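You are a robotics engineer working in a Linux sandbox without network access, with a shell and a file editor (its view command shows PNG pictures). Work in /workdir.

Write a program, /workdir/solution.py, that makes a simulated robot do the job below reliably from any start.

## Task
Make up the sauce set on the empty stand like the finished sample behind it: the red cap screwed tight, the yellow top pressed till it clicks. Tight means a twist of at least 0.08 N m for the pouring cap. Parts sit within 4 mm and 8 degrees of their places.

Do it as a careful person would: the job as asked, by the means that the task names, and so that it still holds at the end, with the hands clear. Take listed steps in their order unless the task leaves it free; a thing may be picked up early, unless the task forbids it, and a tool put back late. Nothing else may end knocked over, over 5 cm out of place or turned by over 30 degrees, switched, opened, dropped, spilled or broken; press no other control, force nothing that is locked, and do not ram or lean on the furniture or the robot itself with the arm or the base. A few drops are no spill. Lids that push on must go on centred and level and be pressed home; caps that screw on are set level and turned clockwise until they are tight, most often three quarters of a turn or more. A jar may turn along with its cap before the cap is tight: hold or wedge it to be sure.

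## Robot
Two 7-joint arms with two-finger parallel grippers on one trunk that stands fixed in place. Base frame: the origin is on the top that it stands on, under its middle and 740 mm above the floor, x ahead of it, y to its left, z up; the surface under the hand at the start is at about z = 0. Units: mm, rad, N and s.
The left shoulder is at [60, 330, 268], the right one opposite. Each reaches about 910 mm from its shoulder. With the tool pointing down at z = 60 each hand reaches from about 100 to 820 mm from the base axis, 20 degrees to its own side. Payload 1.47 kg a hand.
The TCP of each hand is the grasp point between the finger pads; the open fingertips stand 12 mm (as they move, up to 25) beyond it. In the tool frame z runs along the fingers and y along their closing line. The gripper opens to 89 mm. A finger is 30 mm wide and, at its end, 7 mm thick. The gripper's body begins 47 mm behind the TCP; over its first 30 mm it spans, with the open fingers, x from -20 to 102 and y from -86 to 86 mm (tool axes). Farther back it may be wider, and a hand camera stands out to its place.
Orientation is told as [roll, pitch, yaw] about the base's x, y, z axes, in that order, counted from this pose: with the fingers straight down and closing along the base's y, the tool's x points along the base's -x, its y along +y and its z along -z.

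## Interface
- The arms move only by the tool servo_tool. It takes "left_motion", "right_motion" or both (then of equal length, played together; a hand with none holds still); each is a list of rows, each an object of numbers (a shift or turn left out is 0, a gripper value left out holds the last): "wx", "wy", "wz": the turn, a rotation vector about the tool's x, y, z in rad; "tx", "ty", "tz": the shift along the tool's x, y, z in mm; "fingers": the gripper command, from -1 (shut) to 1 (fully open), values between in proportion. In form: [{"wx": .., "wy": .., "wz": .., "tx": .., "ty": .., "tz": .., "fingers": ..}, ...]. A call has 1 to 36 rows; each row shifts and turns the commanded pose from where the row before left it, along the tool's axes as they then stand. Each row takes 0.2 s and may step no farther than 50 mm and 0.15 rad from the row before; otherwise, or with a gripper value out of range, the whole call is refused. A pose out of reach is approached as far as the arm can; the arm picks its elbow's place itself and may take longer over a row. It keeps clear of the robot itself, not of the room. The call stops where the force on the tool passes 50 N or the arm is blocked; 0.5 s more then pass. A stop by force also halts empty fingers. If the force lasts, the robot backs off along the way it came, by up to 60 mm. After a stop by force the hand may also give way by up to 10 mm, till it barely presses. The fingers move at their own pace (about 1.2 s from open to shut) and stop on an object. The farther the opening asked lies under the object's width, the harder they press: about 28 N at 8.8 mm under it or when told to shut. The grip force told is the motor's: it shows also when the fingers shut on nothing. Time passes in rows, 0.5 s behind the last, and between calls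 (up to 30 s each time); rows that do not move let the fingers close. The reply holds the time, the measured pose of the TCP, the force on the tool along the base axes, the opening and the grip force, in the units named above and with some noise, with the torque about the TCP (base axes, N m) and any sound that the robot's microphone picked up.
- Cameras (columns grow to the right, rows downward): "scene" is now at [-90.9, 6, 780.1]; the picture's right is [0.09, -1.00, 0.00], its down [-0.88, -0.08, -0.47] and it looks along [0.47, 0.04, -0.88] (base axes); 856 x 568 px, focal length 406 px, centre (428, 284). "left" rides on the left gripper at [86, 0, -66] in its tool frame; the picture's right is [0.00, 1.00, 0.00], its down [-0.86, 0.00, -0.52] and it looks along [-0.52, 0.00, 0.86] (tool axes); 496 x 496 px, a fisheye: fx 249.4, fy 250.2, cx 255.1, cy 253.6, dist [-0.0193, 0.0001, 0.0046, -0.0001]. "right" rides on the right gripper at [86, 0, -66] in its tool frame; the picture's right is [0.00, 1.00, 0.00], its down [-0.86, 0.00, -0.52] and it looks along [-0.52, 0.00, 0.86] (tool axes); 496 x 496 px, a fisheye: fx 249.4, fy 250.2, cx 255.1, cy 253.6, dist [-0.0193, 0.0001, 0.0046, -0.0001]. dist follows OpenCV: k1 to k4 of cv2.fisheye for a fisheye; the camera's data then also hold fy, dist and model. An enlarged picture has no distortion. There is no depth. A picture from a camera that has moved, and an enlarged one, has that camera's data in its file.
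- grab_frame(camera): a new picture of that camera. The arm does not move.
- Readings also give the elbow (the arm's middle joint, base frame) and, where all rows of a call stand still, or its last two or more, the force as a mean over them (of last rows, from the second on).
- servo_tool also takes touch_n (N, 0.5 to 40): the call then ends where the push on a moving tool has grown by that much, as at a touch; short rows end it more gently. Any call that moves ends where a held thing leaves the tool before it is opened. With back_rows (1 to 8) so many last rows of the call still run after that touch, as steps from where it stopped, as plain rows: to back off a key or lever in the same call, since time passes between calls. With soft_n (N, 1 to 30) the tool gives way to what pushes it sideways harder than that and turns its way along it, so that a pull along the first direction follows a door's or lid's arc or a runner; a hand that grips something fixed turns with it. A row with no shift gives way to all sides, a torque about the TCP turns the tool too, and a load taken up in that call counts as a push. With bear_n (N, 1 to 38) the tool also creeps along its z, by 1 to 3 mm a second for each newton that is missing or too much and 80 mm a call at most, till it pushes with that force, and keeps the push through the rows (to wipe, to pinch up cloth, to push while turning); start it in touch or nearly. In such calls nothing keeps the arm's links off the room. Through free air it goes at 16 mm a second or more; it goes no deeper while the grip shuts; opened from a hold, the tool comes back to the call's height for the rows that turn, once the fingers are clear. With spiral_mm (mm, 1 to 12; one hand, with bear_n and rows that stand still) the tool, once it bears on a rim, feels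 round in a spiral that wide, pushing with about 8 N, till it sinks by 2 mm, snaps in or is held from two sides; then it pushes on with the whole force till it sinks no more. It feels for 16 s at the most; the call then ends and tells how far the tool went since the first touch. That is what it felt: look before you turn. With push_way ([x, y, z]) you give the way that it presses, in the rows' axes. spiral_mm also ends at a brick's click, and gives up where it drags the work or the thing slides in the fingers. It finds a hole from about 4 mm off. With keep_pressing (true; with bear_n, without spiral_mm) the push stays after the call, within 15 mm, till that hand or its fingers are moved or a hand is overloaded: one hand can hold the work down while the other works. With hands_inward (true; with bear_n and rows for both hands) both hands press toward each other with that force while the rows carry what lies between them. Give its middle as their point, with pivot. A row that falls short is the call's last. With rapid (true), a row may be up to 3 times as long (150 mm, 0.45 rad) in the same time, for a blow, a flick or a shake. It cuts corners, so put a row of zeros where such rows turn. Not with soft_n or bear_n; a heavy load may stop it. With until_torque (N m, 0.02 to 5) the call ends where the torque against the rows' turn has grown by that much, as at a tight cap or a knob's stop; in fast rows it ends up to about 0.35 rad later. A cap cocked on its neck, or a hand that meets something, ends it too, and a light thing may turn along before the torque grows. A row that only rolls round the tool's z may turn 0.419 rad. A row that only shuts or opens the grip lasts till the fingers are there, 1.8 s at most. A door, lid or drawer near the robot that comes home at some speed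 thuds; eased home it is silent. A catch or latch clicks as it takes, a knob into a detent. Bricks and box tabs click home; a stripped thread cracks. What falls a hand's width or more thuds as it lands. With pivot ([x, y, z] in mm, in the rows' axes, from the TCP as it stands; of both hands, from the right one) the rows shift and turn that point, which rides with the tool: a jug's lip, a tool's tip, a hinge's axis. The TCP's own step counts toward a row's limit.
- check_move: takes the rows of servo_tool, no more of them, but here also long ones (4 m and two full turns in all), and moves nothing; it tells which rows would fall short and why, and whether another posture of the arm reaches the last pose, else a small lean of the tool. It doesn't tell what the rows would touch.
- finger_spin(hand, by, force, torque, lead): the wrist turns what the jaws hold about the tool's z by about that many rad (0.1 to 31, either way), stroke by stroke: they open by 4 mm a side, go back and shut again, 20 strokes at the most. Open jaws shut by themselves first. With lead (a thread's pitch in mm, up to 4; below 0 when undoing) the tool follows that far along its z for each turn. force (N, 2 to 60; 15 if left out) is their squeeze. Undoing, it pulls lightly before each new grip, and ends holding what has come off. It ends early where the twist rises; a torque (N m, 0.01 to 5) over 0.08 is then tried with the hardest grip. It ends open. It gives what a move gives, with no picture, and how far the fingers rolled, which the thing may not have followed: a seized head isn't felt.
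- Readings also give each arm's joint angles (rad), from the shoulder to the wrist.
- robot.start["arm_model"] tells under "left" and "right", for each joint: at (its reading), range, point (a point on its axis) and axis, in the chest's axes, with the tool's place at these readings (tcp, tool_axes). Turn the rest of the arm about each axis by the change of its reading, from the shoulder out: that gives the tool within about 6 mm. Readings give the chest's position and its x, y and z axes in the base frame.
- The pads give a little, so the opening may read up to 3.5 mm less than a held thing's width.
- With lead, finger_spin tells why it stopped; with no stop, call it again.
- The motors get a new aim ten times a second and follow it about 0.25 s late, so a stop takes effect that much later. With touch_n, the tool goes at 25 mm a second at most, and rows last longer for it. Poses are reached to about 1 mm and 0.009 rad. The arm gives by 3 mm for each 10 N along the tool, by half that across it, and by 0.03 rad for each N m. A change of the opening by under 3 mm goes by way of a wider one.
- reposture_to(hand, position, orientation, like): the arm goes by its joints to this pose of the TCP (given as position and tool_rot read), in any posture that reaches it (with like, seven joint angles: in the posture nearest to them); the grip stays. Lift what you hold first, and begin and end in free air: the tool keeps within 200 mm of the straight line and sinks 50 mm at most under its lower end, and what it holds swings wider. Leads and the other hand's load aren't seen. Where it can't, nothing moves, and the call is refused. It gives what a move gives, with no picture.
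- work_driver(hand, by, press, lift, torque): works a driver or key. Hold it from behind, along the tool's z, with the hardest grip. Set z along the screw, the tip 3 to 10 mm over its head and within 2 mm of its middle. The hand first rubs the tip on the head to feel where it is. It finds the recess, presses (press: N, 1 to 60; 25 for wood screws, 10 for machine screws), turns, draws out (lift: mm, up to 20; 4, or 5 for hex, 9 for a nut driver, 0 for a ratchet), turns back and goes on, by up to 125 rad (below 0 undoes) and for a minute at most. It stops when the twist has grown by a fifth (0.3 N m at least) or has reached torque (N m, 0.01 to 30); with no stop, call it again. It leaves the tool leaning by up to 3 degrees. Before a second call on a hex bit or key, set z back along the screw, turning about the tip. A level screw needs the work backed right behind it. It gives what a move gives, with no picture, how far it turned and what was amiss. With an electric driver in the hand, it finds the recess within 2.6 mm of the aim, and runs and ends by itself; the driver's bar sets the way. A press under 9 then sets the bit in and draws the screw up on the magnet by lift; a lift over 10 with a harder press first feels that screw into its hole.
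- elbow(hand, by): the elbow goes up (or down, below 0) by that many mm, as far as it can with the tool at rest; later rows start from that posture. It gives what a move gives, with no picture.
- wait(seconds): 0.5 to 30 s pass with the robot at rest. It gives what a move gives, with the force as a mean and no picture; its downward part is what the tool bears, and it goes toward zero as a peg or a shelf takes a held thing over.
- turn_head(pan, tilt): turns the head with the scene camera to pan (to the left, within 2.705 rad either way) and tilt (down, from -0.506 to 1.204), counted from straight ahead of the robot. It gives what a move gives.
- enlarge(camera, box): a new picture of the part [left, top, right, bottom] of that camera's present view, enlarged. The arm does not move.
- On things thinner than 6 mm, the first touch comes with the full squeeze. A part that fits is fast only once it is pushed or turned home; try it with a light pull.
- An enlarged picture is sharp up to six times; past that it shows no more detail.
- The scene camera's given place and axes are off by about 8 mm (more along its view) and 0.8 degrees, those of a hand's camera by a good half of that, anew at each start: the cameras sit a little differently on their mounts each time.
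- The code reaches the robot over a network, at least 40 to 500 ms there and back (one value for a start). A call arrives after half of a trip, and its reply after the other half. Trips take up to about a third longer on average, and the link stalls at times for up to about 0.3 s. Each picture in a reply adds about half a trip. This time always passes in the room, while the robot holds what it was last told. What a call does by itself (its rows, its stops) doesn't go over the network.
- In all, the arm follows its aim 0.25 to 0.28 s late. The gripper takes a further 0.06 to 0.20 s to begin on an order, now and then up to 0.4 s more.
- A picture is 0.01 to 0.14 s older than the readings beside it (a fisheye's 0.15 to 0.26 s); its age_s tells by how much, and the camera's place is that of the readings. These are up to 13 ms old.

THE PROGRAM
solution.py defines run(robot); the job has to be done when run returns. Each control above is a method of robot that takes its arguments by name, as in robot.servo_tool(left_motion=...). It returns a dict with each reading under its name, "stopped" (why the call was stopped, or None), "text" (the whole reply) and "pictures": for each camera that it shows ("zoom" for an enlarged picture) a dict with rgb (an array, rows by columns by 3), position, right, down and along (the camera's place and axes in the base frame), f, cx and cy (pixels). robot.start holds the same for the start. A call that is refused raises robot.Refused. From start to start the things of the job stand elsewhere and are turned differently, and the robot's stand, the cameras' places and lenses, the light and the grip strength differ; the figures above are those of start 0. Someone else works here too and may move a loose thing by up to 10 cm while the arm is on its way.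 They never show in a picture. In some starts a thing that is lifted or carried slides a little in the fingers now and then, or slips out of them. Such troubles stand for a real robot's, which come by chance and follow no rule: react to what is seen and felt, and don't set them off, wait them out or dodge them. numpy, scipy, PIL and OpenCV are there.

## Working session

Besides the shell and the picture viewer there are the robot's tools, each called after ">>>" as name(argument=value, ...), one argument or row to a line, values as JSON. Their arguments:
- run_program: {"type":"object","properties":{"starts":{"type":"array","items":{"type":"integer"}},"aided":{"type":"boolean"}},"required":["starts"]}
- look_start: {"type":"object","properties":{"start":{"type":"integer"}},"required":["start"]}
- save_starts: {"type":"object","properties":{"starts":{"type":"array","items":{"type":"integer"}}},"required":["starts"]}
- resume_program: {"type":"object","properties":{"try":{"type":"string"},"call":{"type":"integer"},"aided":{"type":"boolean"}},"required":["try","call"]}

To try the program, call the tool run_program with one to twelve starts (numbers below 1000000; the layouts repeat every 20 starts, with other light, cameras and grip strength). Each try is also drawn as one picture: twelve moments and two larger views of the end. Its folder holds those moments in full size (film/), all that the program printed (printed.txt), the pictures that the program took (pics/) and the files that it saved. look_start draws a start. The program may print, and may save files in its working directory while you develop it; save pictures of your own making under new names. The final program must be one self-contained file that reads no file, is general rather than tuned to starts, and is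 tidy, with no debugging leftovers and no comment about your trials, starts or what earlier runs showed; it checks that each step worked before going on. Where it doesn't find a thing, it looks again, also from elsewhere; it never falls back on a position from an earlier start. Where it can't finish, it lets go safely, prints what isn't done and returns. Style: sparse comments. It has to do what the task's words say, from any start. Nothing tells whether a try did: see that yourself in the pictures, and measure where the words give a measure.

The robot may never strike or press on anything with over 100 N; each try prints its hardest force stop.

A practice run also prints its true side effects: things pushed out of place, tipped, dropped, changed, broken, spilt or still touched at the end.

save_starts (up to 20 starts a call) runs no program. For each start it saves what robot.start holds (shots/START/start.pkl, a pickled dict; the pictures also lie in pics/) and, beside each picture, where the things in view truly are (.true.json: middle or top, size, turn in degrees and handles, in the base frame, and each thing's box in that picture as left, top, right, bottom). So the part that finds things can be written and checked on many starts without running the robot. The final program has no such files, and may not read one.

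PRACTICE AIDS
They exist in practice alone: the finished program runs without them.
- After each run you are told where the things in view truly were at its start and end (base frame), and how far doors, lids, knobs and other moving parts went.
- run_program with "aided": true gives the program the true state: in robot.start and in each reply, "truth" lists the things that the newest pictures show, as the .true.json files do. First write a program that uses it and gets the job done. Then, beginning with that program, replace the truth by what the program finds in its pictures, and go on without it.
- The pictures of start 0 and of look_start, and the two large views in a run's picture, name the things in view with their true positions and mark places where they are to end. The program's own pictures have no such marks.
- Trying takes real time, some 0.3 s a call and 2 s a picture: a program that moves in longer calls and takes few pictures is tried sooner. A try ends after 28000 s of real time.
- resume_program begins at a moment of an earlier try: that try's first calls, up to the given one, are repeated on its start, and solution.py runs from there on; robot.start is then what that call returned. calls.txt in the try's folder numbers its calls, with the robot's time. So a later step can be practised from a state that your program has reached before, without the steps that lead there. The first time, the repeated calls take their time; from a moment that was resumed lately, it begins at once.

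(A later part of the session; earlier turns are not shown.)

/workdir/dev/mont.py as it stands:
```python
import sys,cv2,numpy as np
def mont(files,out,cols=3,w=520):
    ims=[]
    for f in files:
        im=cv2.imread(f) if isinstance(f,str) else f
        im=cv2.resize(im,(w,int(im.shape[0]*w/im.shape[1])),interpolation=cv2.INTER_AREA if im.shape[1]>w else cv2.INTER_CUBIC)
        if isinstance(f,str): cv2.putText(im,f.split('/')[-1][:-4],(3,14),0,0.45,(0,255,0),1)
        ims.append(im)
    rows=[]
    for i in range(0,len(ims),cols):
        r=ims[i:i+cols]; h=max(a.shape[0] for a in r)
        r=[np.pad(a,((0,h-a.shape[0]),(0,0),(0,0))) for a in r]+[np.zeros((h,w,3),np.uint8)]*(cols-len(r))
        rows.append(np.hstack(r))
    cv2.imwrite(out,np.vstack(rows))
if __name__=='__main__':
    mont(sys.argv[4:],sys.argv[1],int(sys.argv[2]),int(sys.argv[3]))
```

```bash
cd /workdir && ls && ls src dev runs | head -100 && wc -l src/*.py dev/rec.py dev/util.py && cat dev/build.sh
```

```text
dev
layouts.txt
pics
runs
shots
solution.py
src
start0
dev:
acc.pkl
all0.png
all1.png
build.sh
c1.py
c2.py
c3.py
cal0.pkl
d1.py
det.pkl
e1.py
e2.py
e3.py
e3lib.py
e4.py
e5.py
e6.py
e7.py
e8.py
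e9.py
fit0.py
fix0.pkl
fix1.pkl
fix_016.pkl
fixes.pkl
g1.py
g2.py
kin.py
lib0.py
m.png
m2.png
mont.py
rec.py
t1.py
t10.py
t11.py
t12.py
t13.py
t14.py
t15.py
t2.py
t3.py
t4.py
t5.py
t6.py
t7.py
t8.py
t9.py
util.py
v1.py

runs:
002_start1
003_start0
004_start0
005_start0
006_start0
007_start0
008_start0
009_start0
010_start0
011_start0
012_start5
013_start5
014_start0
015_start4
016_start0
017_start21
017_start22
017_start23
017_start24
017_start25
017_start26
017_start27
017_start28
017_start29
017_start30
018_start31
018_start32
018_start33
018_start34
018_start35
018_start36
018_start37
018_start38
018_start39
018_start40

src:
a_geometry.py
b_vision.py
c_robot.py
d_table.py
e_job.py
  288 src/a_geometry.py
  279 src/b_vision.py
  237 src/c_robot.py
   72 src/d_table.py
  495 src/e_job.py
   51 dev/rec.py
   27 dev/util.py
 1449 total
cd /workdir; cat src/*.py dev/rec.py > solution.py; python3 -c "import solution"
```

```bash
cd /workdir && cat src/a_geometry.py src/b_vision.py
```

```text
"""Make up the sauce set on the empty stand like the finished sample behind it.

Poses are 4 x 4 matrices in the base frame; a thing's origin is the middle of its foot.
"""
from functools import lru_cache
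from operator import itemgetter

import cv2
import numpy as np
from numpy.linalg import inv, norm
from scipy.optimize import least_squares

rad = np.radians
first = itemgetter(0)


class Trouble(Exception):
    """A step did not work."""


# ---------------------------------------------------------------- geometry

def frame(position=(0, 0, 0), turn=(0, 0, 0)):
    pose = np.eye(4)
    pose[:3, :3] = cv2.Rodrigues(np.array(turn, float))[0]
    pose[:3, 3] = position
    return pose


def upright(position, yaw=0.0):
    return frame(position, (0, 0, yaw))


def raised(pose, height):
    return frame((0, 0, height)) @ pose


def apply(pose, points):
    return points @ pose[:3, :3].T + pose[:3, 3]


def turn_of(pose):
    m = pose[:3, :3]
    axis = np.array([m[2, 1] - m[1, 2], m[0, 2] - m[2, 0], m[1, 0] - m[0, 1]]) / 2
    return axis * np.arctan2(norm(axis), (np.trace(m) - 1) / 2) / max(norm(axis), 1e-12)


def yaw_of(pose):
    return np.arctan2(-pose[0, 1], pose[1, 1])


def lean_of(pose):
    return np.arccos(np.clip(pose[2, 2], -1, 1))


def apart(a, b):
    return norm(a[:2, 3] - b[:2, 3])


def wrap(angle, period=2 * np.pi):
    return (angle + period / 2) % period - period / 2


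def unit(v):
    return v / np.maximum(norm(v, axis=-1, keepdims=True), 1e-9)


def grid(*axes):
    return np.stack(np.meshgrid(*axes, indexing='ij'), -1).reshape(-1, len(axes))


def span(half, step):
    n = int(round(half / step))
    return np.arange(-n, n + 1) * step


def line(a, b, step=2.0):
    """Points and tangents, side by side in one array like all curves."""
    a, b = np.array(a, float), np.array(b, float)
    n = max(1, int(norm(b - a) / step))
    return np.hstack([a + np.outer((np.arange(n) + 0.5) / n, b - a), np.tile(unit(b - a), (n, 1))])


def ring(radius, centre, count=None):
    count = count or max(12, int(3 * radius))
    a = np.arange(count) * 2 * np.pi / count
    c, s, o = np.cos(a), np.sin(a), np.zeros(count)
    return np.hstack([np.array(centre) + radius * np.stack([c, s, o], 1), np.stack([-s, c, o], 1)])


def loop(corners, step=2.0):
    return np.vstack([line(a, b, step) for a, b in zip(corners, np.roll(corners, -1, 0))])


def rectangle(x0, x1, y0, y1):
    return np.array([(x0, y0), (x1, y0), (x1, y1), (x0, y1)], float)


def level(polygon, z):
    return np.column_stack([polygon, np.full(len(polygon), float(z))])


class Prism:
    """A convex, anticlockwise polygon drawn out from z0 to z1."""

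    def __init__(self, polygon, z0, z1, pose=np.eye(4), step=4.0):
        low, high = apply(pose, level(polygon, z0)), apply(pose, level(polygon, z1))
        axis = pose[:3, 2]
        self.normals = np.vstack([unit(np.cross(np.roll(low, -1, 0) - low, axis)), axis, -axis])
        self.offsets = (self.normals * np.vstack([low, high[0], low[0]])).sum(1)
        self.edges = np.vstack([loop(low, step), loop(high, step)] + [line(a, b, step) for a, b in zip(low, high)])
        self.points = np.vstack([low, high, self.edges[:, :3]])

    def distance(self, points):
        return (points @ self.normals.T - self.offsets).max(-1)

    def outline(self, eye):
        return self.edges


def box(x0, x1, y0, y1, z0, z1, **options):
    return Prism(rectangle(x0, x1, y0, y1), z0, z1, **options)


class Round:
    """A solid of revolution: (radius, z, colour of the face that follows), from the foot up."""

    def __init__(self, *nodes):
        self.nodes = np.array([(0, nodes[0][1])] + [n[:2] for n in nodes] + [(0, nodes[-1][1])], float)
        self.colours = [None] + [n[2] for n in nodes]
        self.steps = np.diff(self.nodes, axis=0)
        self.normals = unit(self.steps[:, ::-1] * [1, -1])
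        self.points = np.vstack([ring(r, (0, 0, z), 16)[:, :3] for r, z in self.nodes[1:-1]])

    def distance(self, points):
        rel = np.stack([norm(points[..., :2], axis=-1), points[..., 2]], -1)[..., None, :] - self.nodes[:-1]
        along = np.clip((rel * self.steps).sum(-1) / (self.steps ** 2).sum(-1), 0, 1)
        gap = norm(rel - along[..., None] * self.steps, axis=-1).min(-1)
        beside = (rel[..., 1] >= 0) != (rel[..., 1] >= self.steps[:, 1])
        crossings = beside & ((rel * self.normals).sum(-1) * self.steps[:, 1] < 0)
        return np.where(crossings.sum(-1) % 2, -gap, gap)

    def face_normals(self, face, circle):
        return np.column_stack([circle[:, [4, 3]] * [1, -1] * self.normals[face, 0],
                                np.full(len(circle), self.normals[face, 1])])

    def outline(self, eye):
        curves = []
        for i in range(1, len(self.nodes) - 1):
            (r, z), (r1, z1), (out, up) = self.nodes[i], self.nodes[i + 1], self.normals[i]
            circle = ring(r, (0, 0, z))
            before, after = ((self.face_normals(f, circle) * (eye - circle[:, :3])).sum(1) > 0 for f in (i - 1, i))
            curves.append(circle[before | after if self.colours[i - 1] != self.colours[i] else before != after])
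            cosine = (r - up / out * (eye[2] - z)) / max(norm(eye[:2]), 1) if out > 0.1 else 1
            if abs(cosine) < 1:
                for a in np.arctan2(eye[1], eye[0]) + np.arccos(cosine) * np.array([1, -1]):
                    way = np.array([np.cos(a), np.sin(a)])
                    curves.append(line((*r * way, z), (*r1 * way, z1)))
        return np.vstack(curves)

    def patches(self):
        for i, colour in enumerate(self.colours):
            if colour in COLOURS:
                for share in (0.3, 0.7) if norm(self.steps[i]) > 8 else (0.5,):
                    r, z = self.nodes[i] + share * self.steps[i]
                    circle = ring(r, (0, 0, z), 10)
                    yield colour, np.hstack([circle[:, :3], self.face_normals(i, circle)])


class Shape:
    """Solids with their visible edges, further curves, solids without clear edges, and coloured patches."""

    def __init__(self, *solids, curves=(), blurred=(), patches=None, border=None):
        self.solids, self.curves, self.blurred = solids, list(curves), tuple(blurred)
        self.points = np.vstack([s.points for s in solids + self.blurred])
        self.radius, self.height = norm(self.points[:, :2], axis=1).max(), self.points[:, 2].max()
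        self.round = isinstance(solids[0], Round)
        self.patches, self.border = patches or {}, border
        if self.round:
            for colour, patch in solids[0].patches():
                self.patches[colour] = np.vstack([self.patches.get(colour, patch[:0]), patch])
            self.border = ring(self.radius + 7 + self.height / 6, (0, 0, self.height / 2), 16)[:, :3]

    def distance(self, points):
        return np.min([s.distance(points) for s in self.solids + self.blurred], 0)

    def outline(self, eye):
        return np.vstack([s.outline(eye) for s in self.solids] + self.curves)


def distances(points, bodies, within=40.0):
    """Signed distance from each point to the nearest (shape, pose); more than `within` counts as that."""
    result = np.full(points.shape[:-1], float(within))
    for shape, pose in bodies:
        local = apply(inv(pose), points)
        near = ((local > shape.points.min(0) - within) & (local < shape.points.max(0) + within)).all(-1)
        if near.any():
            result[near] = np.minimum(result[near], shape.distance(local[near]))
    return result


def points_of(bodies):
    return np.vstack([apply(pose, shape.points) for shape, pose in bodies])


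def clearance(bodies, obstacles):
    return min(distances(points_of(bodies), obstacles).min(), distances(points_of(obstacles), bodies).min())


def facing_up(polygon, z):
    return np.hstack([level(polygon, z), np.tile([0, 0, 1], (len(polygon), 1))])


# ---------------------------------------------------------------- the things

# Mean and spread of (log brightness, log red/green, log blue/green) against the table's colour.
COLOURS = {
    'table': ((0.0, 0.0, 0.01), (0.25, 0.05, 0.06)),
    'red': ((-0.65, 0.9, 0.13), (0.45, 0.3, 0.2)),
    'yellow': ((-0.05, -0.05, -0.6), (0.45, 0.12, 0.35)),
    'green': ((-0.85, -0.42, -0.18), (0.35, 0.2, 0.15)),
    'chili': ((-0.4, 0.5, 0.05), (0.25, 0.1, 0.08)),
    'blue': ((-0.3, -0.4, 0.65), (0.4, 0.18, 0.18)),
    'slate': ((-0.65, -0.14, 0.33), (0.3, 0.12, 0.18)),
    'mustard': ((-0.25, -0.02, -0.5), (0.3, 0.08, 0.45)),
    'white': ((0.2, -0.1, 0.22), (0.3, 0.07, 0.1)),
    'sauce': ((-1.0, 0.1, 0.28), (0.55, 0.18, 0.13)),
    'ochre': ((-0.75, 0.1, -0.33), (0.3, 0.07, 0.12)),
    'picks': ((-0.7, -0.03, 0.04), (0.3, 0.07, 0.12)),
    'walnut': ((-0.85, 0.08, 0.28), (0.6, 0.17, 0.11)),
}

# Where each part belongs on the stand.
HOMES = {
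    'tin': upright((-24, -16, 10), np.pi / 2),
    'bottle': frame((-92, -16, 10)),
    'pot': frame((40, -16, 10)),
    'picks': frame((100, -16, 10)),
    'lid': frame((40, -16, 49)),
    'cap': frame((-92, -16, 84)),
    'top': frame((-24, -16, 62)),
    'sign': frame((0, 34, 10)),
}


def tablet(z):
    corners = np.array([(-23, 0), (23, 0), (23, 104), (0, 116), (-23, 104)], float)
    return Prism(corners, -3, 3, frame((0, 0, z), (np.pi / 2, 0, 0)), 2.0)


def fence(x, y, z):
    return loop(level(rectangle(-x, x, -y, y), z), x / 4)[:, :3]


SHAPES = {
    'bottle': Shape(Round((23, 0, 'foot'), (24, 1.5, 'foot'), (24, 30, 'slate'), (24, 42, 'stripes'),
                          (24, 53.1, 'white'), (24, 57, 'white'), (23, 63, 'white'), (21, 69, 'white'),
                          (17, 73.5, 'white'), (12.4, 74.2, 'neck'), (12.4, 86.4, 'neck'), (9.4, 87.2, 'sauce'))),
    'cap': Shape(Round((17.2, 0, 'red'), (17.2, 16.8, 'red'), (16, 18.2, 'red'), (7, 18.8, 'red'), (2.8, 34, 'red')),
                 curves=[ring(17.2, (0, 0, 16.8)), ring(7, (0, 0, 18.8)), ring(1.75, (0, 0, 34))]),
    'tin': Shape(Round((17.3, 0, 'green'), (18, 1, 'green'), (18, 52, 'shoulder'), (14.6, 52.2, 'neck'),
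                       (14.8, 60.3, 'rim'), (13.1, 60.8, 'chili'))),
    'top': Shape(Round((18.5, 0, 'yellow'), (18.5, 12.7, 'yellow'), (17.6, 14, 'yellow')),
                 curves=[ring(17.6, (0, 0, 14))]),
    'pot': Shape(Round((19.1, 0, 'slate'), (20, 1, 'slate'), (20, 46, 'blue'), (17, 46, 'inside'),
                       (16, 34.5, 'mustard'))),
    'lid': Shape(Round((20.3, 7.3, 'blue'), (20.5, 9.3, 'blue'), (6, 13, 'blue'), (7.3, 22.5, 'blue'),
                       (5.5, 27, 'blue')), blurred=[Round((15, 0, None), (15, 7, None))]),
    'picks': Shape(Round((14, 0, 'ochre'), (14, 48, 'rim')), blurred=[Round((10, 48, None), (10, 64, None))],
                   patches={'picks': facing_up(ring(4, (0, 0, 0), 6)[:, :2], 58)}),
    'sign': Shape(tablet(0)),
    'holder': Shape(box(-35, 35, -30, 30, 0, 8), box(-35, 35, -18, -4, 8, 24), box(-35, 35, 4, 18, 8, 24)),
    'stand': Shape(box(-128, 128, -50, 50, 0, 30, step=5.0),
                   curves=[ring(radius + 1, (*HOMES[name][:2, 3], 30))
                           for name, radius in (('bottle', 24), ('tin', 18), ('pot', 20), ('picks', 14))]
                   + [loop(level(rectangle(-24, 24, 30, 38), 30))],
                   patches={'walnut': facing_up(grid(span(116, 29), span(38, 19)), 26)}, border=fence(148, 70, 15)),
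    'card': Shape(box(-85, 85, -28, 28, 0, 70, step=10.0)),
}
SHAPES['signpost'] = Shape(*SHAPES['holder'].solids, tablet(8), border=fence(48, 43, 8),
                           patches={'walnut': facing_up(grid(span(26, 13), span(22, 11)), 10)})
SHAPES['sample'] = Shape(
    *SHAPES['stand'].solids, border=SHAPES['stand'].border,
    blurred=[box(*np.stack([SHAPES[name].points.min(0) - 2, SHAPES[name].points.max(0) + 2], 1).ravel(),
                 pose=home, step=12.0) for name, home in HOMES.items()],
    patches={'walnut': facing_up(grid(span(116, 29), [-50]), 15),
             **{colour: facing_up(HOMES[name][:2, 3] + ring(8, (0, 0, 0), 6)[:, :2], HOMES[name][2, 3] + 14)
                for name, colour in (('cap', 'red'), ('top', 'yellow'), ('lid', 'blue'))}})


# ---------------------------------------------------------------- vision

STRIDES = np.cumsum(np.minimum(0.8 * 1.25 ** np.arange(50), 4 + np.arange(50) / 6))


class Camera:
    """The camera of a picture; `fix` is the correction of its mount."""

    def __init__(self, picture, fix=np.eye(4)):
        self.picture, self.fisheye = picture, picture.get('model') == 'fisheye'
        self.size = np.array(picture['rgb'].shape[1::-1])
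        u, _, vt = np.linalg.svd(np.column_stack([picture[k] for k in ('right', 'down', 'along')]))
        self.given = frame(picture['position'])
        self.given[:3, :3] = u @ vt
        self.mount(fix)

    def mount(self, fix):
        pose = self.given @ fix
        self.eye, self.inward = pose[:3, 3], inv(pose)

    def project(self, points):
        lens, local = self.picture, apply(self.inward, points)
        if self.fisheye:
            off = np.maximum(norm(local[..., :2], axis=-1), 1e-9)
            angle = np.arctan2(off, local[..., 2])
            scale = angle * np.polyval([*lens['dist'][::-1], 1], angle ** 2) / off
        else:
            scale = 1 / np.maximum(local[..., 2], 1)
        focal = np.array([lens['f'], lens.get('fy', lens['f'])])
        return local[..., :2] * scale[..., None] * focal + [lens['cx'] - 0.5, lens['cy'] - 0.5]

    def shows(self, pixels):
        inside = ((pixels > 3) & (pixels < self.size - 4)).all(-1)
        if self.fisheye:
            inside &= norm(pixels - [self.picture['cx'], self.picture['cy']], axis=-1) < 1.02 * self.picture['f']
        return inside

    def scale(self, pose):
        """Pixels for a millimetre at that place."""
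        return self.picture['f'] / norm(pose[:3, 3] - self.eye)

    def box(self, points):
        """The part of the picture that holds the points, in the picture's proportions."""
        pixels = self.project(points)
        low, high = pixels.min(0), pixels.max(0)
        half = np.clip(((high - low) / self.size).max(), 0.1, 1) * self.size / 2
        middle = np.clip((low + high) / 2, half, self.size - half)
        return [int(round(v)) for v in np.r_[middle - half, middle + half]]


class View(Camera):
    """A picture to measure in; `blockers` are parts of the robot that may be in the way."""

    def __init__(self, picture, fix=np.eye(4), blockers=()):
        super().__init__(picture, fix)
        self.blockers, self.cache = list(blockers), {}
        self.rgb = picture['rgb'].astype(np.float32)
        self.lab = cv2.GaussianBlur(cv2.cvtColor(self.rgb / 255, cv2.COLOR_RGB2Lab), (0, 0), 0.7)

    @staticmethod
    def sample(image, pixels):
        flat = pixels.reshape(-1, 2).astype(np.float32)
        padded = np.pad(flat, ((0, -len(flat) % 512), (0, 0))).reshape(-1, 512, 2)
        values = cv2.remap(image, padded, None, cv2.INTER_LINEAR, borderMode=cv2.BORDER_REPLICATE)
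        return values.reshape(-1, *image.shape[2:])[:len(flat)].reshape(pixels.shape[:-1] + image.shape[2:])

    def tones(self):
        """Log brightness and two log colour ratios of each pixel, against the table's."""
        if 'tones' not in self.cache:
            r, g, b = cv2.split(np.log(cv2.GaussianBlur(self.rgb, (0, 0), 0.7) + 10))
            tones = cv2.merge([(r + g + b) / 3, r - g, b - g])
            pixels = self.project(level(grid(np.arange(100, 520, 12), span(460, 12)), 0))
            table = self.sample(tones, pixels[self.shows(pixels)])
            wooden = table[:, 2] < np.percentile(table[:, 2], 60)
            self.cache['tones'] = tones - np.median(table[wooden], 0)
        return self.cache['tones']

    def likeness(self, colour):
        if colour not in self.cache:
            mean, spread = np.array(COLOURS[colour], np.float32)
            self.cache[colour] = 1 / (1 + (((self.tones() - mean) / spread) ** 2).sum(-1) ** 2 / 25)
            if colour != 'table':
                self.cache[colour] *= 1 - self.likeness('table')
        return self.cache[colour]

    def grain(self, blur):
        """The direction of the edges near each pixel as a doubled angle, of length 1 at a clear edge."""
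        blur = round(max(1.0, blur) * 2) / 2
        if blur not in self.cache:
            fine = max(0.6, blur / 2.5)
            smooth = cv2.GaussianBlur(self.lab, (0, 0), fine)
            gx, gy = (cv2.Sobel(smooth, cv2.CV_32F, *d, scale=fine / 8) for d in ((1, 0), (0, 1)))
            xx, yy, xy = (cv2.GaussianBlur(p.sum(-1), (0, 0), blur * 0.7) for p in (gx * gx, gy * gy, gx * gy))
            self.cache[blur] = cv2.merge([xx - yy, 2 * xy]) / (xx + yy + 0.6)[..., None]
        return self.cache[blur]

    def depths(self, points, bodies, steps):
        """How close the lines of sight to the points come to the bodies, probed at `steps` from the points."""
        sight = self.eye - points
        probes = points[:, None] + unit(sight)[:, None] * steps[..., None]
        between = (steps > 0) & (steps < norm(sight, axis=1)[:, None] - 20)
        return np.where(between, distances(probes, bodies, 5), 5).min(1)

    def in_sight(self, points, others, margin=-0.5):
        near_lens = norm(self.eye - points, axis=1)[:, None] - np.arange(25, 150, 3)
        return (self.shows(self.project(points)) & (self.depths(points, others, STRIDES) > margin)
                & (self.depths(points, self.blockers, near_lens) > 1))

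    def exposure(self, shape, pose, others):
        """The share of a thing that nothing else hides."""
        points = shape.points[::len(shape.points) // 40 + 1] * [0.8, 0.8, 0.85] + [0, 0, 5]
        return self.in_sight(apply(pose, points), others, 4).mean()

    def visible(self, shape, pose, others=()):
        """The edges of a thing that this camera can see, in the thing's frame."""
        curve = shape.outline(apply(inv(pose), self.eye))
        points = apply(pose, curve[:, :3])
        free = self.depths(points, [(shape, pose)], STRIDES) > -0.15
        return curve[free][self.in_sight(points[free], others)]

    def across(self, pose, curve):
        """Pixels of a curve and its normals in the picture."""
        pixels = self.project(apply(pose, curve[:, :3]))
        tangent = unit(self.project(apply(pose, curve[:, :3] + 0.1 * curve[:, 3:])) - pixels)
        return pixels, tangent[:, ::-1] * [-1, 1]

    def edges(self, pose, curve, reach):
        """For each point of a curve the edge found across it within `reach` mm: pixel, normal, weight."""
        pixels, normals = self.across(pose, curve)
        reach = max(1.5, reach * self.scale(pose))
        offsets = np.arange(-int(reach) - 3, int(reach) + 4)
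        probes = pixels[:, None] + offsets[:, None] * normals[:, None]
        side = normals[:, None, ::-1] * [1, -1]
        profile = np.mean([self.sample(self.lab, probes + s * side) for s in (-1.2, 0, 1.2)], 0)
        slope = norm(profile[:, 2:] - profile[:, :-2], axis=2) / 2
        left, mid, right = slope[:, :-2], slope[:, 1:-1], slope[:, 2:]
        places = offsets[2:-2] + 0.5 * (left - right) / np.minimum(left - 2 * mid + right, -1e-6)
        merit = np.sqrt(mid) * ((mid >= left) & (mid > right)) * np.exp(-np.minimum(places / reach, 9) ** 2)
        best = np.arange(len(curve)), merit.argmax(1)
        weight = (merit[best] > 0) * np.clip((mid[best] - 0.4) / 1.5, 0, 1)
        return pixels + np.clip(places[best], -reach - 2, reach + 2)[:, None] * normals, normals, weight

    def agreement(self, pose, curve, blur, shifts=np.zeros((1, 3))):
        """How well the picture's edges run along a curve, for each shift of it."""
        if len(curve) < 12:
            return np.zeros(len(shifts))
        _, n = self.across(pose, curve)
        doubled = np.column_stack([n[:, 0] ** 2 - n[:, 1] ** 2, 2 * n[:, 0] * n[:, 1]])
        pixels = self.project(apply(pose, curve[:, :3]) + shifts[:, None])
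        return (self.sample(self.grain(blur * self.scale(pose)), pixels) * doubled).sum(-1).mean(-1)

    def colouring(self, shape, pose, shifts=np.zeros((1, 3))):
        """How well the colours suit a thing, for each shift of it."""
        sight = unit(self.eye - pose[:3, 3] - shifts)
        border = self.project(apply(pose, shape.border) + shifts[:, None])
        scores = []
        for colour, patch in shape.patches.items():
            pixels = self.project(apply(pose, patch[:, :3]) + shifts[:, None])
            facing = np.maximum(sight @ (patch[:, 3:] @ pose[:3, :3].T).T, 0) + 1e-3
            within = (self.sample(self.likeness(colour), pixels) * self.shows(pixels) * facing).sum(1) / facing.sum(1)
            scores.append(within * (1 - self.sample(self.likeness(colour), border).mean(1)))
        return np.prod(np.array(scores) + 0.02, 0) ** (1 / len(scores))


def snap(view, shape, pose, reach, spins=(0,), others=(), step=2.0):
    """The best fit to the edges on a grid of level shifts and turns around a pose."""
    shifts = level(grid(span(reach, step), span(reach, step)), 0)
    best = -1, pose
    for spin in spins:
        turned = pose @ upright((0, 0, 0), spin)
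        scores = view.agreement(turned, view.visible(shape, turned, others), step * 0.7, shifts)
        if scores.max() > best[0]:
            best = scores.max(), frame(shifts[scores.argmax()]) @ turned
    return best[1]


def misfits(view, pose, curve, found):
    pixels, normals, weight = found
    error = ((view.project(apply(pose, curve[:, :3])) - pixels) * normals).sum(1)
    return weight * error / max(0.5, 0.15 * view.scale(pose))


def refine(view, shape, pose, slack, others=(), basis=None, reaches=(3, 1.5, 0.8)):
    """Fit a pose to the edges. `slack` is how far it may shift and turn along the axes of `basis`."""
    slack = np.array(slack, float)
    free = slack > 0
    basis = frame(pose[:3, 3]) if basis is None else basis
    start = inv(basis) @ pose

    def moved(x):
        twist = np.zeros(6)
        twist[free] = x * slack[free]
        return basis @ frame(twist[:3], twist[3:]) @ start

    x = np.zeros(free.sum())
    for reach in reaches:
        curve = view.visible(shape, moved(x), others)
        if len(curve) < 12:
            return pose, 0.0
        found = view.edges(moved(x), curve, reach)
        x = least_squares(lambda x: np.r_[misfits(view, moved(x), curve, found), np.tile(x / 2, 16)],
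                          x, loss='cauchy', f_scale=max(1.0, reach), xtol=1e-3).x
    return moved(x), view.agreement(moved(x), curve, 0.4)[0]


def fit_standing(view, shape, pose, reach=12, others=(), sweep=0.12):
    pose = snap(view, shape, pose, reach, (0,) if shape.round else span(sweep, 4 / shape.radius), others)
    return refine(view, shape, pose, (9, 9, 0, 0, 0, 0 if shape.round else 0.1), others)


def judge(view, shape, pose, others, sweep=0.12):
    """Fit a thing that stands near a pose; the merit tells how well edges and colours bear it out."""
    pose, support = fit_standing(view, shape, pose, 14, others, sweep)
    return max(support, 0) * np.sqrt(view.colouring(shape, pose)[0]), pose


def candidates(view, shape, places, others, count=3):
    """Likely poses of a thing standing at one of `places`, as (merit, pose)."""
    places, oblong = places[view.shows(view.project(places))], shape.radius > 99
    yaws = np.arange(36 if oblong else 1) * rad(10)
    scores = np.array([view.colouring(shape, upright((0, 0, 0), yaw), places) for yaw in yaws])
    found = []
    for _ in range(8 * count):
        if len(found) >= count or scores.max(initial=0) < 0.15:
            break
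        k, i = np.unravel_index(scores.argmax(), scores.shape)
        scores[:, norm(places - places[i], axis=1) < shape.radius] = 0
        if view.exposure(shape, upright(places[i], yaws[k]), others) > 0.6:
            found.append(max((judge(view, shape, upright(places[i], yaws[k] + flip), others, 0.12 if oblong else 1.6)
                              for flip in ((0, np.pi) if oblong else (0,))), key=first))
    return [(merit, pose) for merit, pose in found if view.exposure(shape, pose, others) > 0.7]


def fit_mount(views, shape, pose):
    """Solve for a camera's mount and the pose of a thing that it saw from several places."""
    def place(x):
        for view in views:
            view.mount(frame(x[:3], x[3:6] / 300))
        return frame((x[6], x[7], 0)) @ pose @ upright((0, 0, 0), x[8] / 100)

    def residuals(x, sights):
        now = place(x)
        return np.concatenate([misfits(view, now, *sight) for view, sight in zip(views, sights)] + [x[:6] / 3])

    x = np.zeros(9)
    guesses = [fit_standing(view, shape, pose, 24)[0] for view in views]
    guesses = [refine(view, shape, guess, (9, 9, 9, 0, 0, 0.1))[0] for view, guess in zip(views, guesses)]
    for softness in (8, 3, 1.5, 1):
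        curves = [view.visible(shape, guess) for view, guess in zip(views, guesses)]
        sights = [(curve, view.edges(guess, curve, softness ** 0.5)) for view, guess, curve in zip(views, guesses, curves)]
        x = least_squares(residuals, x, loss='cauchy', f_scale=softness, xtol=1e-4, args=(sights,)).x
        guesses = [place(x)] * len(views)
    support = min(view.agreement(guesses[0], curve, 0.4)[0] for view, curve in zip(views, curves))
    return frame(x[:3], x[3:6] / 300), guesses[0], support


# The ink of the two lines on the tin's label by their height, every three degrees; the back is the same.
LABEL = {41.6: '037766731985554035335307977772694447910', 30.4: '000277677408833441881675456429877750000'}


def face_label(view, pose, others):
    """The tin's pose, turned to where its label is, or None if that can't be read."""
    eye = apply(inv(pose), view.eye)
    angles, turns = np.arctan2(eye[1], eye[0]) + rad(span(56, 1)), rad(span(89, 1))
    around = 18.1 * np.column_stack([np.cos(angles), np.sin(angles)])
    seen, expected = [], []
    for z, ink in LABEL.items():
        clear = view.in_sight(apply(pose, level(around, z - 3)), others)
        rgb = view.sample(view.rgb, view.project(apply(pose, np.array([level(around[clear], z + d)
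                                                                       for d in span(4, 0.5)])))) + 10
        seen.append(np.log(rgb[..., 0] / rgb[..., 1]).mean(0))
        expected.append(np.interp(wrap(angles[clear] - turns[:, None], np.pi), rad(span(57, 3)), list(map(int, ink))))
    seen, expected = np.concatenate(seen), np.hstack(expected)
    if len(seen) < 100:
        return None
    match = unit(expected - expected.mean(1, keepdims=True)) @ unit(seen - seen.mean())
    return pose @ upright((0, 0, 0), turns[match.argmax()]) if match.max() > 0.55 else None
```

```bash
cd /workdir && cat src/c_robot.py src/d_table.py
```

```text
# ---------------------------------------------------------------- the robot

DOWN = frame(turn=(0, np.pi, 0))
HIGH = 250


def tool(position, heading, tilt=0.0):
    """A tool pose: the hand camera lies towards `heading`; `tilt` swings the fingertips that way."""
    return upright(position, heading + np.pi) @ frame(turn=(0, tilt, 0)) @ DOWN


def heading_of(pose):
    return wrap(yaw_of(pose) + np.pi)


def tip_length(opening):
    """How far the fingertips stand beyond the TCP; they swing on 55 mm links."""
    return np.sqrt(55 ** 2 - (opening / 2 - 9) ** 2) - 30


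def fingertips_at(point, heading, tilt, opening):
    return tool(point, heading, tilt) @ frame((0, 0, -tip_length(opening)))


@lru_cache
def gripper(opening):
    """The hand as boxes in the tool frame."""
    y, z = opening / 2, tip_length(opening)
    finger = [(15, y, y + 7.5, z - 40, z), (8, y + 5, y + 12, z - 50, z - 5), (14, y, y + 21, z - 54, z - 38),
              (8, y + 15, y + 35, z - 70, z - 48), (8, 45, min(y + 49, 87), z - 100, z - 58)]
    camera = frame((90, 0, -82), (0, -0.543, 0))
    return Shape(*[box(-x, x, *sorted((side * y0, side * y1)), z0, z1, step=9.0)
                   for x, y0, y1, z0, z1 in finger for side in (1, -1)],
                 box(-25, 32, -52, 52, -90, -47, step=12.0), box(-38, 38, -53, 53, -180, -90, step=15.0),
                 box(-57, -30, -22, 22, -122, -80, step=12.0), box(-50, 50, -50, 50, -300, -180, step=20.0),
                 box(-14, 14, -15, 15, -14, 14, pose=camera, step=9.0),
                 box(-70, -14, -7, 7, -12, 4, pose=camera, step=12.0))


MAST = Shape(Round((52, 0, None), (52, 42, None), (40, 42, None), (40, 90, None), (22, 90, None), (22, 800, None)),
             box(-90, 70, -25, 25, 85, 104))
PEDESTAL = Shape(Round((64, 0, None), (64, 15, None), (52, 15, None), (52, 150, None), (64, 150, None),
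                       (64, 420, None)))


class Rig:
    """The link to the robot and its newest readings."""

    def __init__(self, robot):
        self.robot, self.now, self.sounds = robot, robot.start, ''

    def call(self, control, **arguments):
        try:
            reply = getattr(self.robot, control)(**arguments)
        except self.robot.Refused as refusal:
            raise Trouble(f'{control} was refused: {refusal}') from None
        if 'left_position' in reply:
            self.now = reply
        self.sounds += str(reply.get('heard', ''))
        return reply


class Arm:
    def __init__(self, rig, side):
        self.rig, self.side, self.outward = rig, side, 1 if side == 'left' else -1
        start = rig.robot.start
        model, chest = start['arm_model'][side], np.array(start['chest position'])
        self.zero, self.limits = np.array(model['at']), np.array(model['range'])
        self.pivots, self.axes = np.array(model['point']) + chest, unit(np.array(model['axis']))
        self.home = frame(np.array(model['tcp']) + chest)
        self.home[:3, :3] = np.array(model['tool_axes']).T
        self.base = self.pivots[0] * [1, 1, 0]
        self.lens, self.lens_held = Camera(start['pictures'][side]), self.pose
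        self.fix, self.calibrated, self.parked = np.eye(4), False, False

    def reading(self, name):
        return np.array(self.rig.now[f'{self.side}_{name}'], float)

    @property
    def pose(self):
        roll, pitch, yaw = self.reading('tool_rot')
        return upright(self.reading('position'), yaw) @ frame(turn=(0, pitch, 0)) @ frame(turn=(roll, 0, 0)) @ DOWN

    @property
    def opening(self):
        return float(self.reading('opening'))

    def hand(self):
        return gripper(round(self.opening)), self.pose

    def bearing(self, pose):
        return np.arctan2(pose[1, 3] - self.base[1], pose[0, 3] - self.base[0])

    def forward(self, joints):
        chain, pivots, axes = np.eye(4), [], []
        for pivot, axis, angle in zip(self.pivots, self.axes, joints - self.zero):
            pivots.append(apply(chain, pivot))
            axes.append(chain[:3, :3] @ axis)
            step = frame(turn=axis * angle)
            step[:3, 3] = pivot - step[:3, :3] @ pivot
            chain = chain @ step
        return chain @ self.home, np.array(pivots), np.array(axes)

    def posture(self, pose):
        """Joint angles for a pose with the elbow up and the wrist unflipped, or None."""
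        bearing, sign = self.bearing(pose @ frame((0, 0, -245))), np.sign(self.axes[0, 2])
        plain = np.array([sign * bearing, -0.3, 0, 2.2, 0, 1.2, -sign * wrap(heading_of(pose) - bearing)])
        joints, ease = plain.copy(), np.array([1, 1, 0.4, 1, 0.5, 1, 1])
        for _ in range(40):
            now, pivots, axes = self.forward(joints)
            error = np.r_[(pose[:3, 3] - now[:3, 3]) / 300, turn_of(pose @ inv(now))]
            if abs(error).max() < 2e-3:
                return joints
            jacobian = np.vstack([np.cross(axes, now[:3, 3] - pivots).T / 300, axes.T]) * ease
            step = ease * (jacobian.T @ np.linalg.solve(jacobian @ jacobian.T + 2e-3 * np.eye(6), error))
            joints += step * min(1, 0.4 / abs(step).max())
        return None

    def strain(self, pose):
        """How awkward a pose is for the arm; infinite if it is out of reach."""
        joints = self.posture(pose)
        if joints is None:
            return np.inf
        margins = np.minimum(joints - self.limits[:, 0], self.limits[:, 1] - joints) * [1, 3, 1, 3, 1, 1, 1]
        margins[3] += 0.2
        pivots = self.forward(joints)[1]
        from_base = norm(pivots[4, :2] - self.base[:2])
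        from_mast = norm(line(pivots[3], pivots[4], 20)[:, :2], axis=1).min()
        if margins.min() < 0.25 or from_base < 70 or from_mast < 65:
            return np.inf
        return (3 * max(0, 0.9 - margins.min()) + max(0, 130 - from_base) / 12 + max(0, 110 - from_mast) / 15
                + 0.5 * abs(joints[[2, 4]]).sum())

    def jump(self, pose, opening=89):
        """Go by the joints to a pose in free air; this also undoes any drift of the elbow."""
        joints = self.posture(pose)
        if joints is None:
            raise Trouble('a pose is out of reach')
        m = pose @ DOWN
        angles = [np.arctan2(m[2, 1], m[2, 2]), -np.arcsin(m[2, 0]), np.arctan2(m[1, 0], m[0, 0])]
        self.parked = False
        reply = self.rig.call('reposture_to', hand=self.side, position=pose[:3, 3].tolist(),
                              orientation=[float(a) for a in angles], like=joints.tolist())
        if reply['stopped'] or norm(self.pose[:3, 3] - pose[:3, 3]) > 15:
            raise Trouble(f'the {self.side} arm did not arrive: {reply["stopped"]}')
        self.fingers(opening)

    def park(self):
        if not self.parked:
            self.rise()
            way = self.outward * 0.9
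            self.jump(tool(self.base + [380 * np.cos(way), 380 * np.sin(way), 290], way))
            self.parked = True

    def rows(self, poses):
        steps = [inv(a) @ b for a, b in zip([self.pose] + poses, poses)]
        keys = 'tx', 'ty', 'tz', 'wx', 'wy', 'wz'
        return [dict(zip(keys, np.r_[step[:3, 3], turn_of(step)].tolist())) for step in steps]

    def servo(self, rows, **options):
        """Play rows. Only a call that is told to feel for something may stop early."""
        self.parked = False
        for i in range(0, len(rows), 36):
            reply = self.rig.call('servo_tool', **{f'{self.side}_motion': rows[i:i + 36]}, **options)
            if any('out of reach' in key for key in reply):
                raise Trouble(f'the {self.side} arm fell short')
            if reply['stopped']:
                if not options:
                    raise Trouble(reply['stopped'])
                break
        return reply

    def can_follow(self, poses):
        reply = self.rig.call('check_move', **{f'{self.side}_motion': self.rows(poses)})
        return not any('fall short' in key for key in reply)

    def path(self, target, around=False):
        """Poses from here to the target by a share from 0 to 1: straight, or around the arm's base."""
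        start = self.pose
        if around:
            bearings = [self.bearing(pose) for pose in (start, target)]
            headings = [b + wrap(heading_of(pose) - b) for b, pose in zip(bearings, (start, target))]
            reaches = [norm(pose[:2, 3] - self.base[:2]) for pose in (start, target)]
        else:
            headings = heading_of(start) + np.array([0, wrap(heading_of(target) - heading_of(start))])
        leans = [upright((0, 0, 0), -h) @ frame(-pose[:3, 3]) @ pose for h, pose in zip(headings, (start, target))]
        swing = turn_of(inv(leans[0]) @ leans[1])

        def at(share):
            mix = [1 - share, share]
            position = np.dot(mix, [start[:3, 3], target[:3, 3]])
            if around:
                bearing = np.dot(mix, bearings)
                position[:2] = self.base[:2] + np.dot(mix, reaches) * np.array([np.cos(bearing), np.sin(bearing)])
            return upright(position, np.dot(mix, headings)) @ leans[0] @ frame(turn=swing * share)
        return at

    def waypoints(self, target):
        return [self.path(target, around=True)(share) for share in np.arange(1, 7) / 6]

    def move(self, target, around=False, step=36, **options):
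        at = self.path(target, around)
        pieces = [inv(at(s)) @ at(s + 0.1) for s in np.arange(10) / 10]
        count = int(10 * max(max(norm(m[:3, 3]) / step, norm(turn_of(m)) / 0.135) for m in pieces)) + 1
        weights = [1] * count if options or count == 1 else [0.4] + [1] * count + [0.5, 0.15]
        rows = self.rows([at(s) for s in np.cumsum(weights) / sum(weights)])
        return self.servo(rows if options else rows + [{}], **options)

    def feel(self, target, force=4.0, step=5):
        """Move until a touch; tells whether there was one."""
        return bool(self.move(target, step=step, touch_n=force)['stopped'])

    def settle(self, target, point=np.zeros(3), within=0.45):
        """Move until a point that rides with the tool is where the target puts it."""
        for _ in range(6):
            if norm((apply(target, point) - apply(self.pose, point)) * [1, 1, 0.4]) < within:
                break
            self.move(target)

    def rise(self, height=HIGH):
        if self.pose[2, 3] < height - 20:
            self.move(raised(self.pose, height - self.pose[2, 3]))

    def fingers(self, opening):
        self.servo([{'fingers': float(np.clip(opening / 44.5 - 1, -1, 1))}])

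    def look(self, centre=None, radius=None):
        """A picture of the hand's camera, enlarged if a ball to look at is given."""
        if centre is None:
            picture = self.rig.call('grab_frame', camera=self.side)['pictures'][self.side]
        else:
            self.lens.mount(inv(self.lens.given) @ self.pose @ inv(self.lens_held) @ self.lens.given @ self.fix)
            ball = centre + radius * np.vstack([self.lens.inward[:2, :3], -self.lens.inward[:2, :3]])
            picture = self.rig.call('enlarge', camera=self.side, box=self.lens.box(ball))['pictures']['zoom']
        return View(picture, self.fix, [self.hand()])


# ---------------------------------------------------------------- what is on the table

# The merit that a find must have; tall things come first, since they hide low ones.
TRUST = {'stand': 0.45, 'sample': 0.4, 'holder': 0.3, 'bottle': 0.36, 'tin': 0.45, 'pot': 0.45, 'picks': 0.42,
         'lid': 0.5, 'cap': 0.48, 'top': 0.5}
UNDER = {'lid': 'pot', 'cap': 'bottle', 'top': 'tin'}


class Table:
    """Where the things are. A rider keeps its place on the thing that carries it."""

    def __init__(self, arms):
        self.poses, self.in_hand = {}, None
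        self.riders = {'sign': ('holder', frame((0, 0, 8))), 'card': ('sample', frame((250, 0, 0)))}
        self.fixtures = [(MAST, np.eye(4))] + [(PEDESTAL, frame(arm.base)) for arm in arms]

    def pose(self, name):
        if name not in self.riders:
            return self.poses.get(name)
        carrier, offset = self.riders[name]
        return self.poses[carrier] @ offset if carrier in self.poses else None

    def put(self, name, pose, carrier=None):
        self.forget(name)
        if carrier:
            self.riders[name] = carrier, inv(self.poses[carrier]) @ pose
        else:
            self.poses[name] = pose

    def forget(self, name):
        self.poses.pop(name, None)
        self.riders.pop(name, None)

    def load(self, carrier):
        return [name for name, (other, _) in self.riders.items() if other == carrier]

    def bodies(self, *without):
        return self.fixtures + [(SHAPES[name], self.pose(name)) for name in SHAPES
                                if name not in without and self.pose(name) is not None]

    def home(self, name):
        if name in UNDER and UNDER[name] in self.load('stand'):
            return self.pose(UNDER[name]) @ inv(HOMES[UNDER[name]]) @ HOMES[name]
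        return self.poses['stand'] @ HOMES[name]

    def loose(self):
        return [name for name in TRUST if name not in self.riders and name != self.in_hand
                and (name != 'holder' or self.load(name))]

    def missing(self):
        return [name for name in self.loose() if name not in self.poses]

    def review(self, view, names=None, farthest=540):
        """Bring the loose things up to date with a wide picture."""
        for name in names or self.loose():
            shape, known = SHAPES['signpost' if name == 'holder' else name], self.poses.get(name)
            others, found = self.bodies(name, *self.load(name)), []
            if known is not None:
                if view.exposure(shape, known, others) < 0.8 or norm(known[:3, 3] - view.eye) > farthest:
                    continue
                found = [judge(view, shape, known, self.bodies(name) if name == 'stand' else others)]
            if not found or found[0][0] < TRUST[name]:
                step = 5 if shape.round else 10
                places = level(grid(np.arange(30, 640, step), span(520, step)), 0)
                found += candidates(view, shape, places[norm(places - view.eye, axis=1) < farthest], others)
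            merit, pose = max(found, key=first, default=(0, None))
            if merit > TRUST[name]:
                self.poses[name] = pose
            elif known is not None and found[0][0] < 0.6 * TRUST[name]:
                self.forget(name)
```

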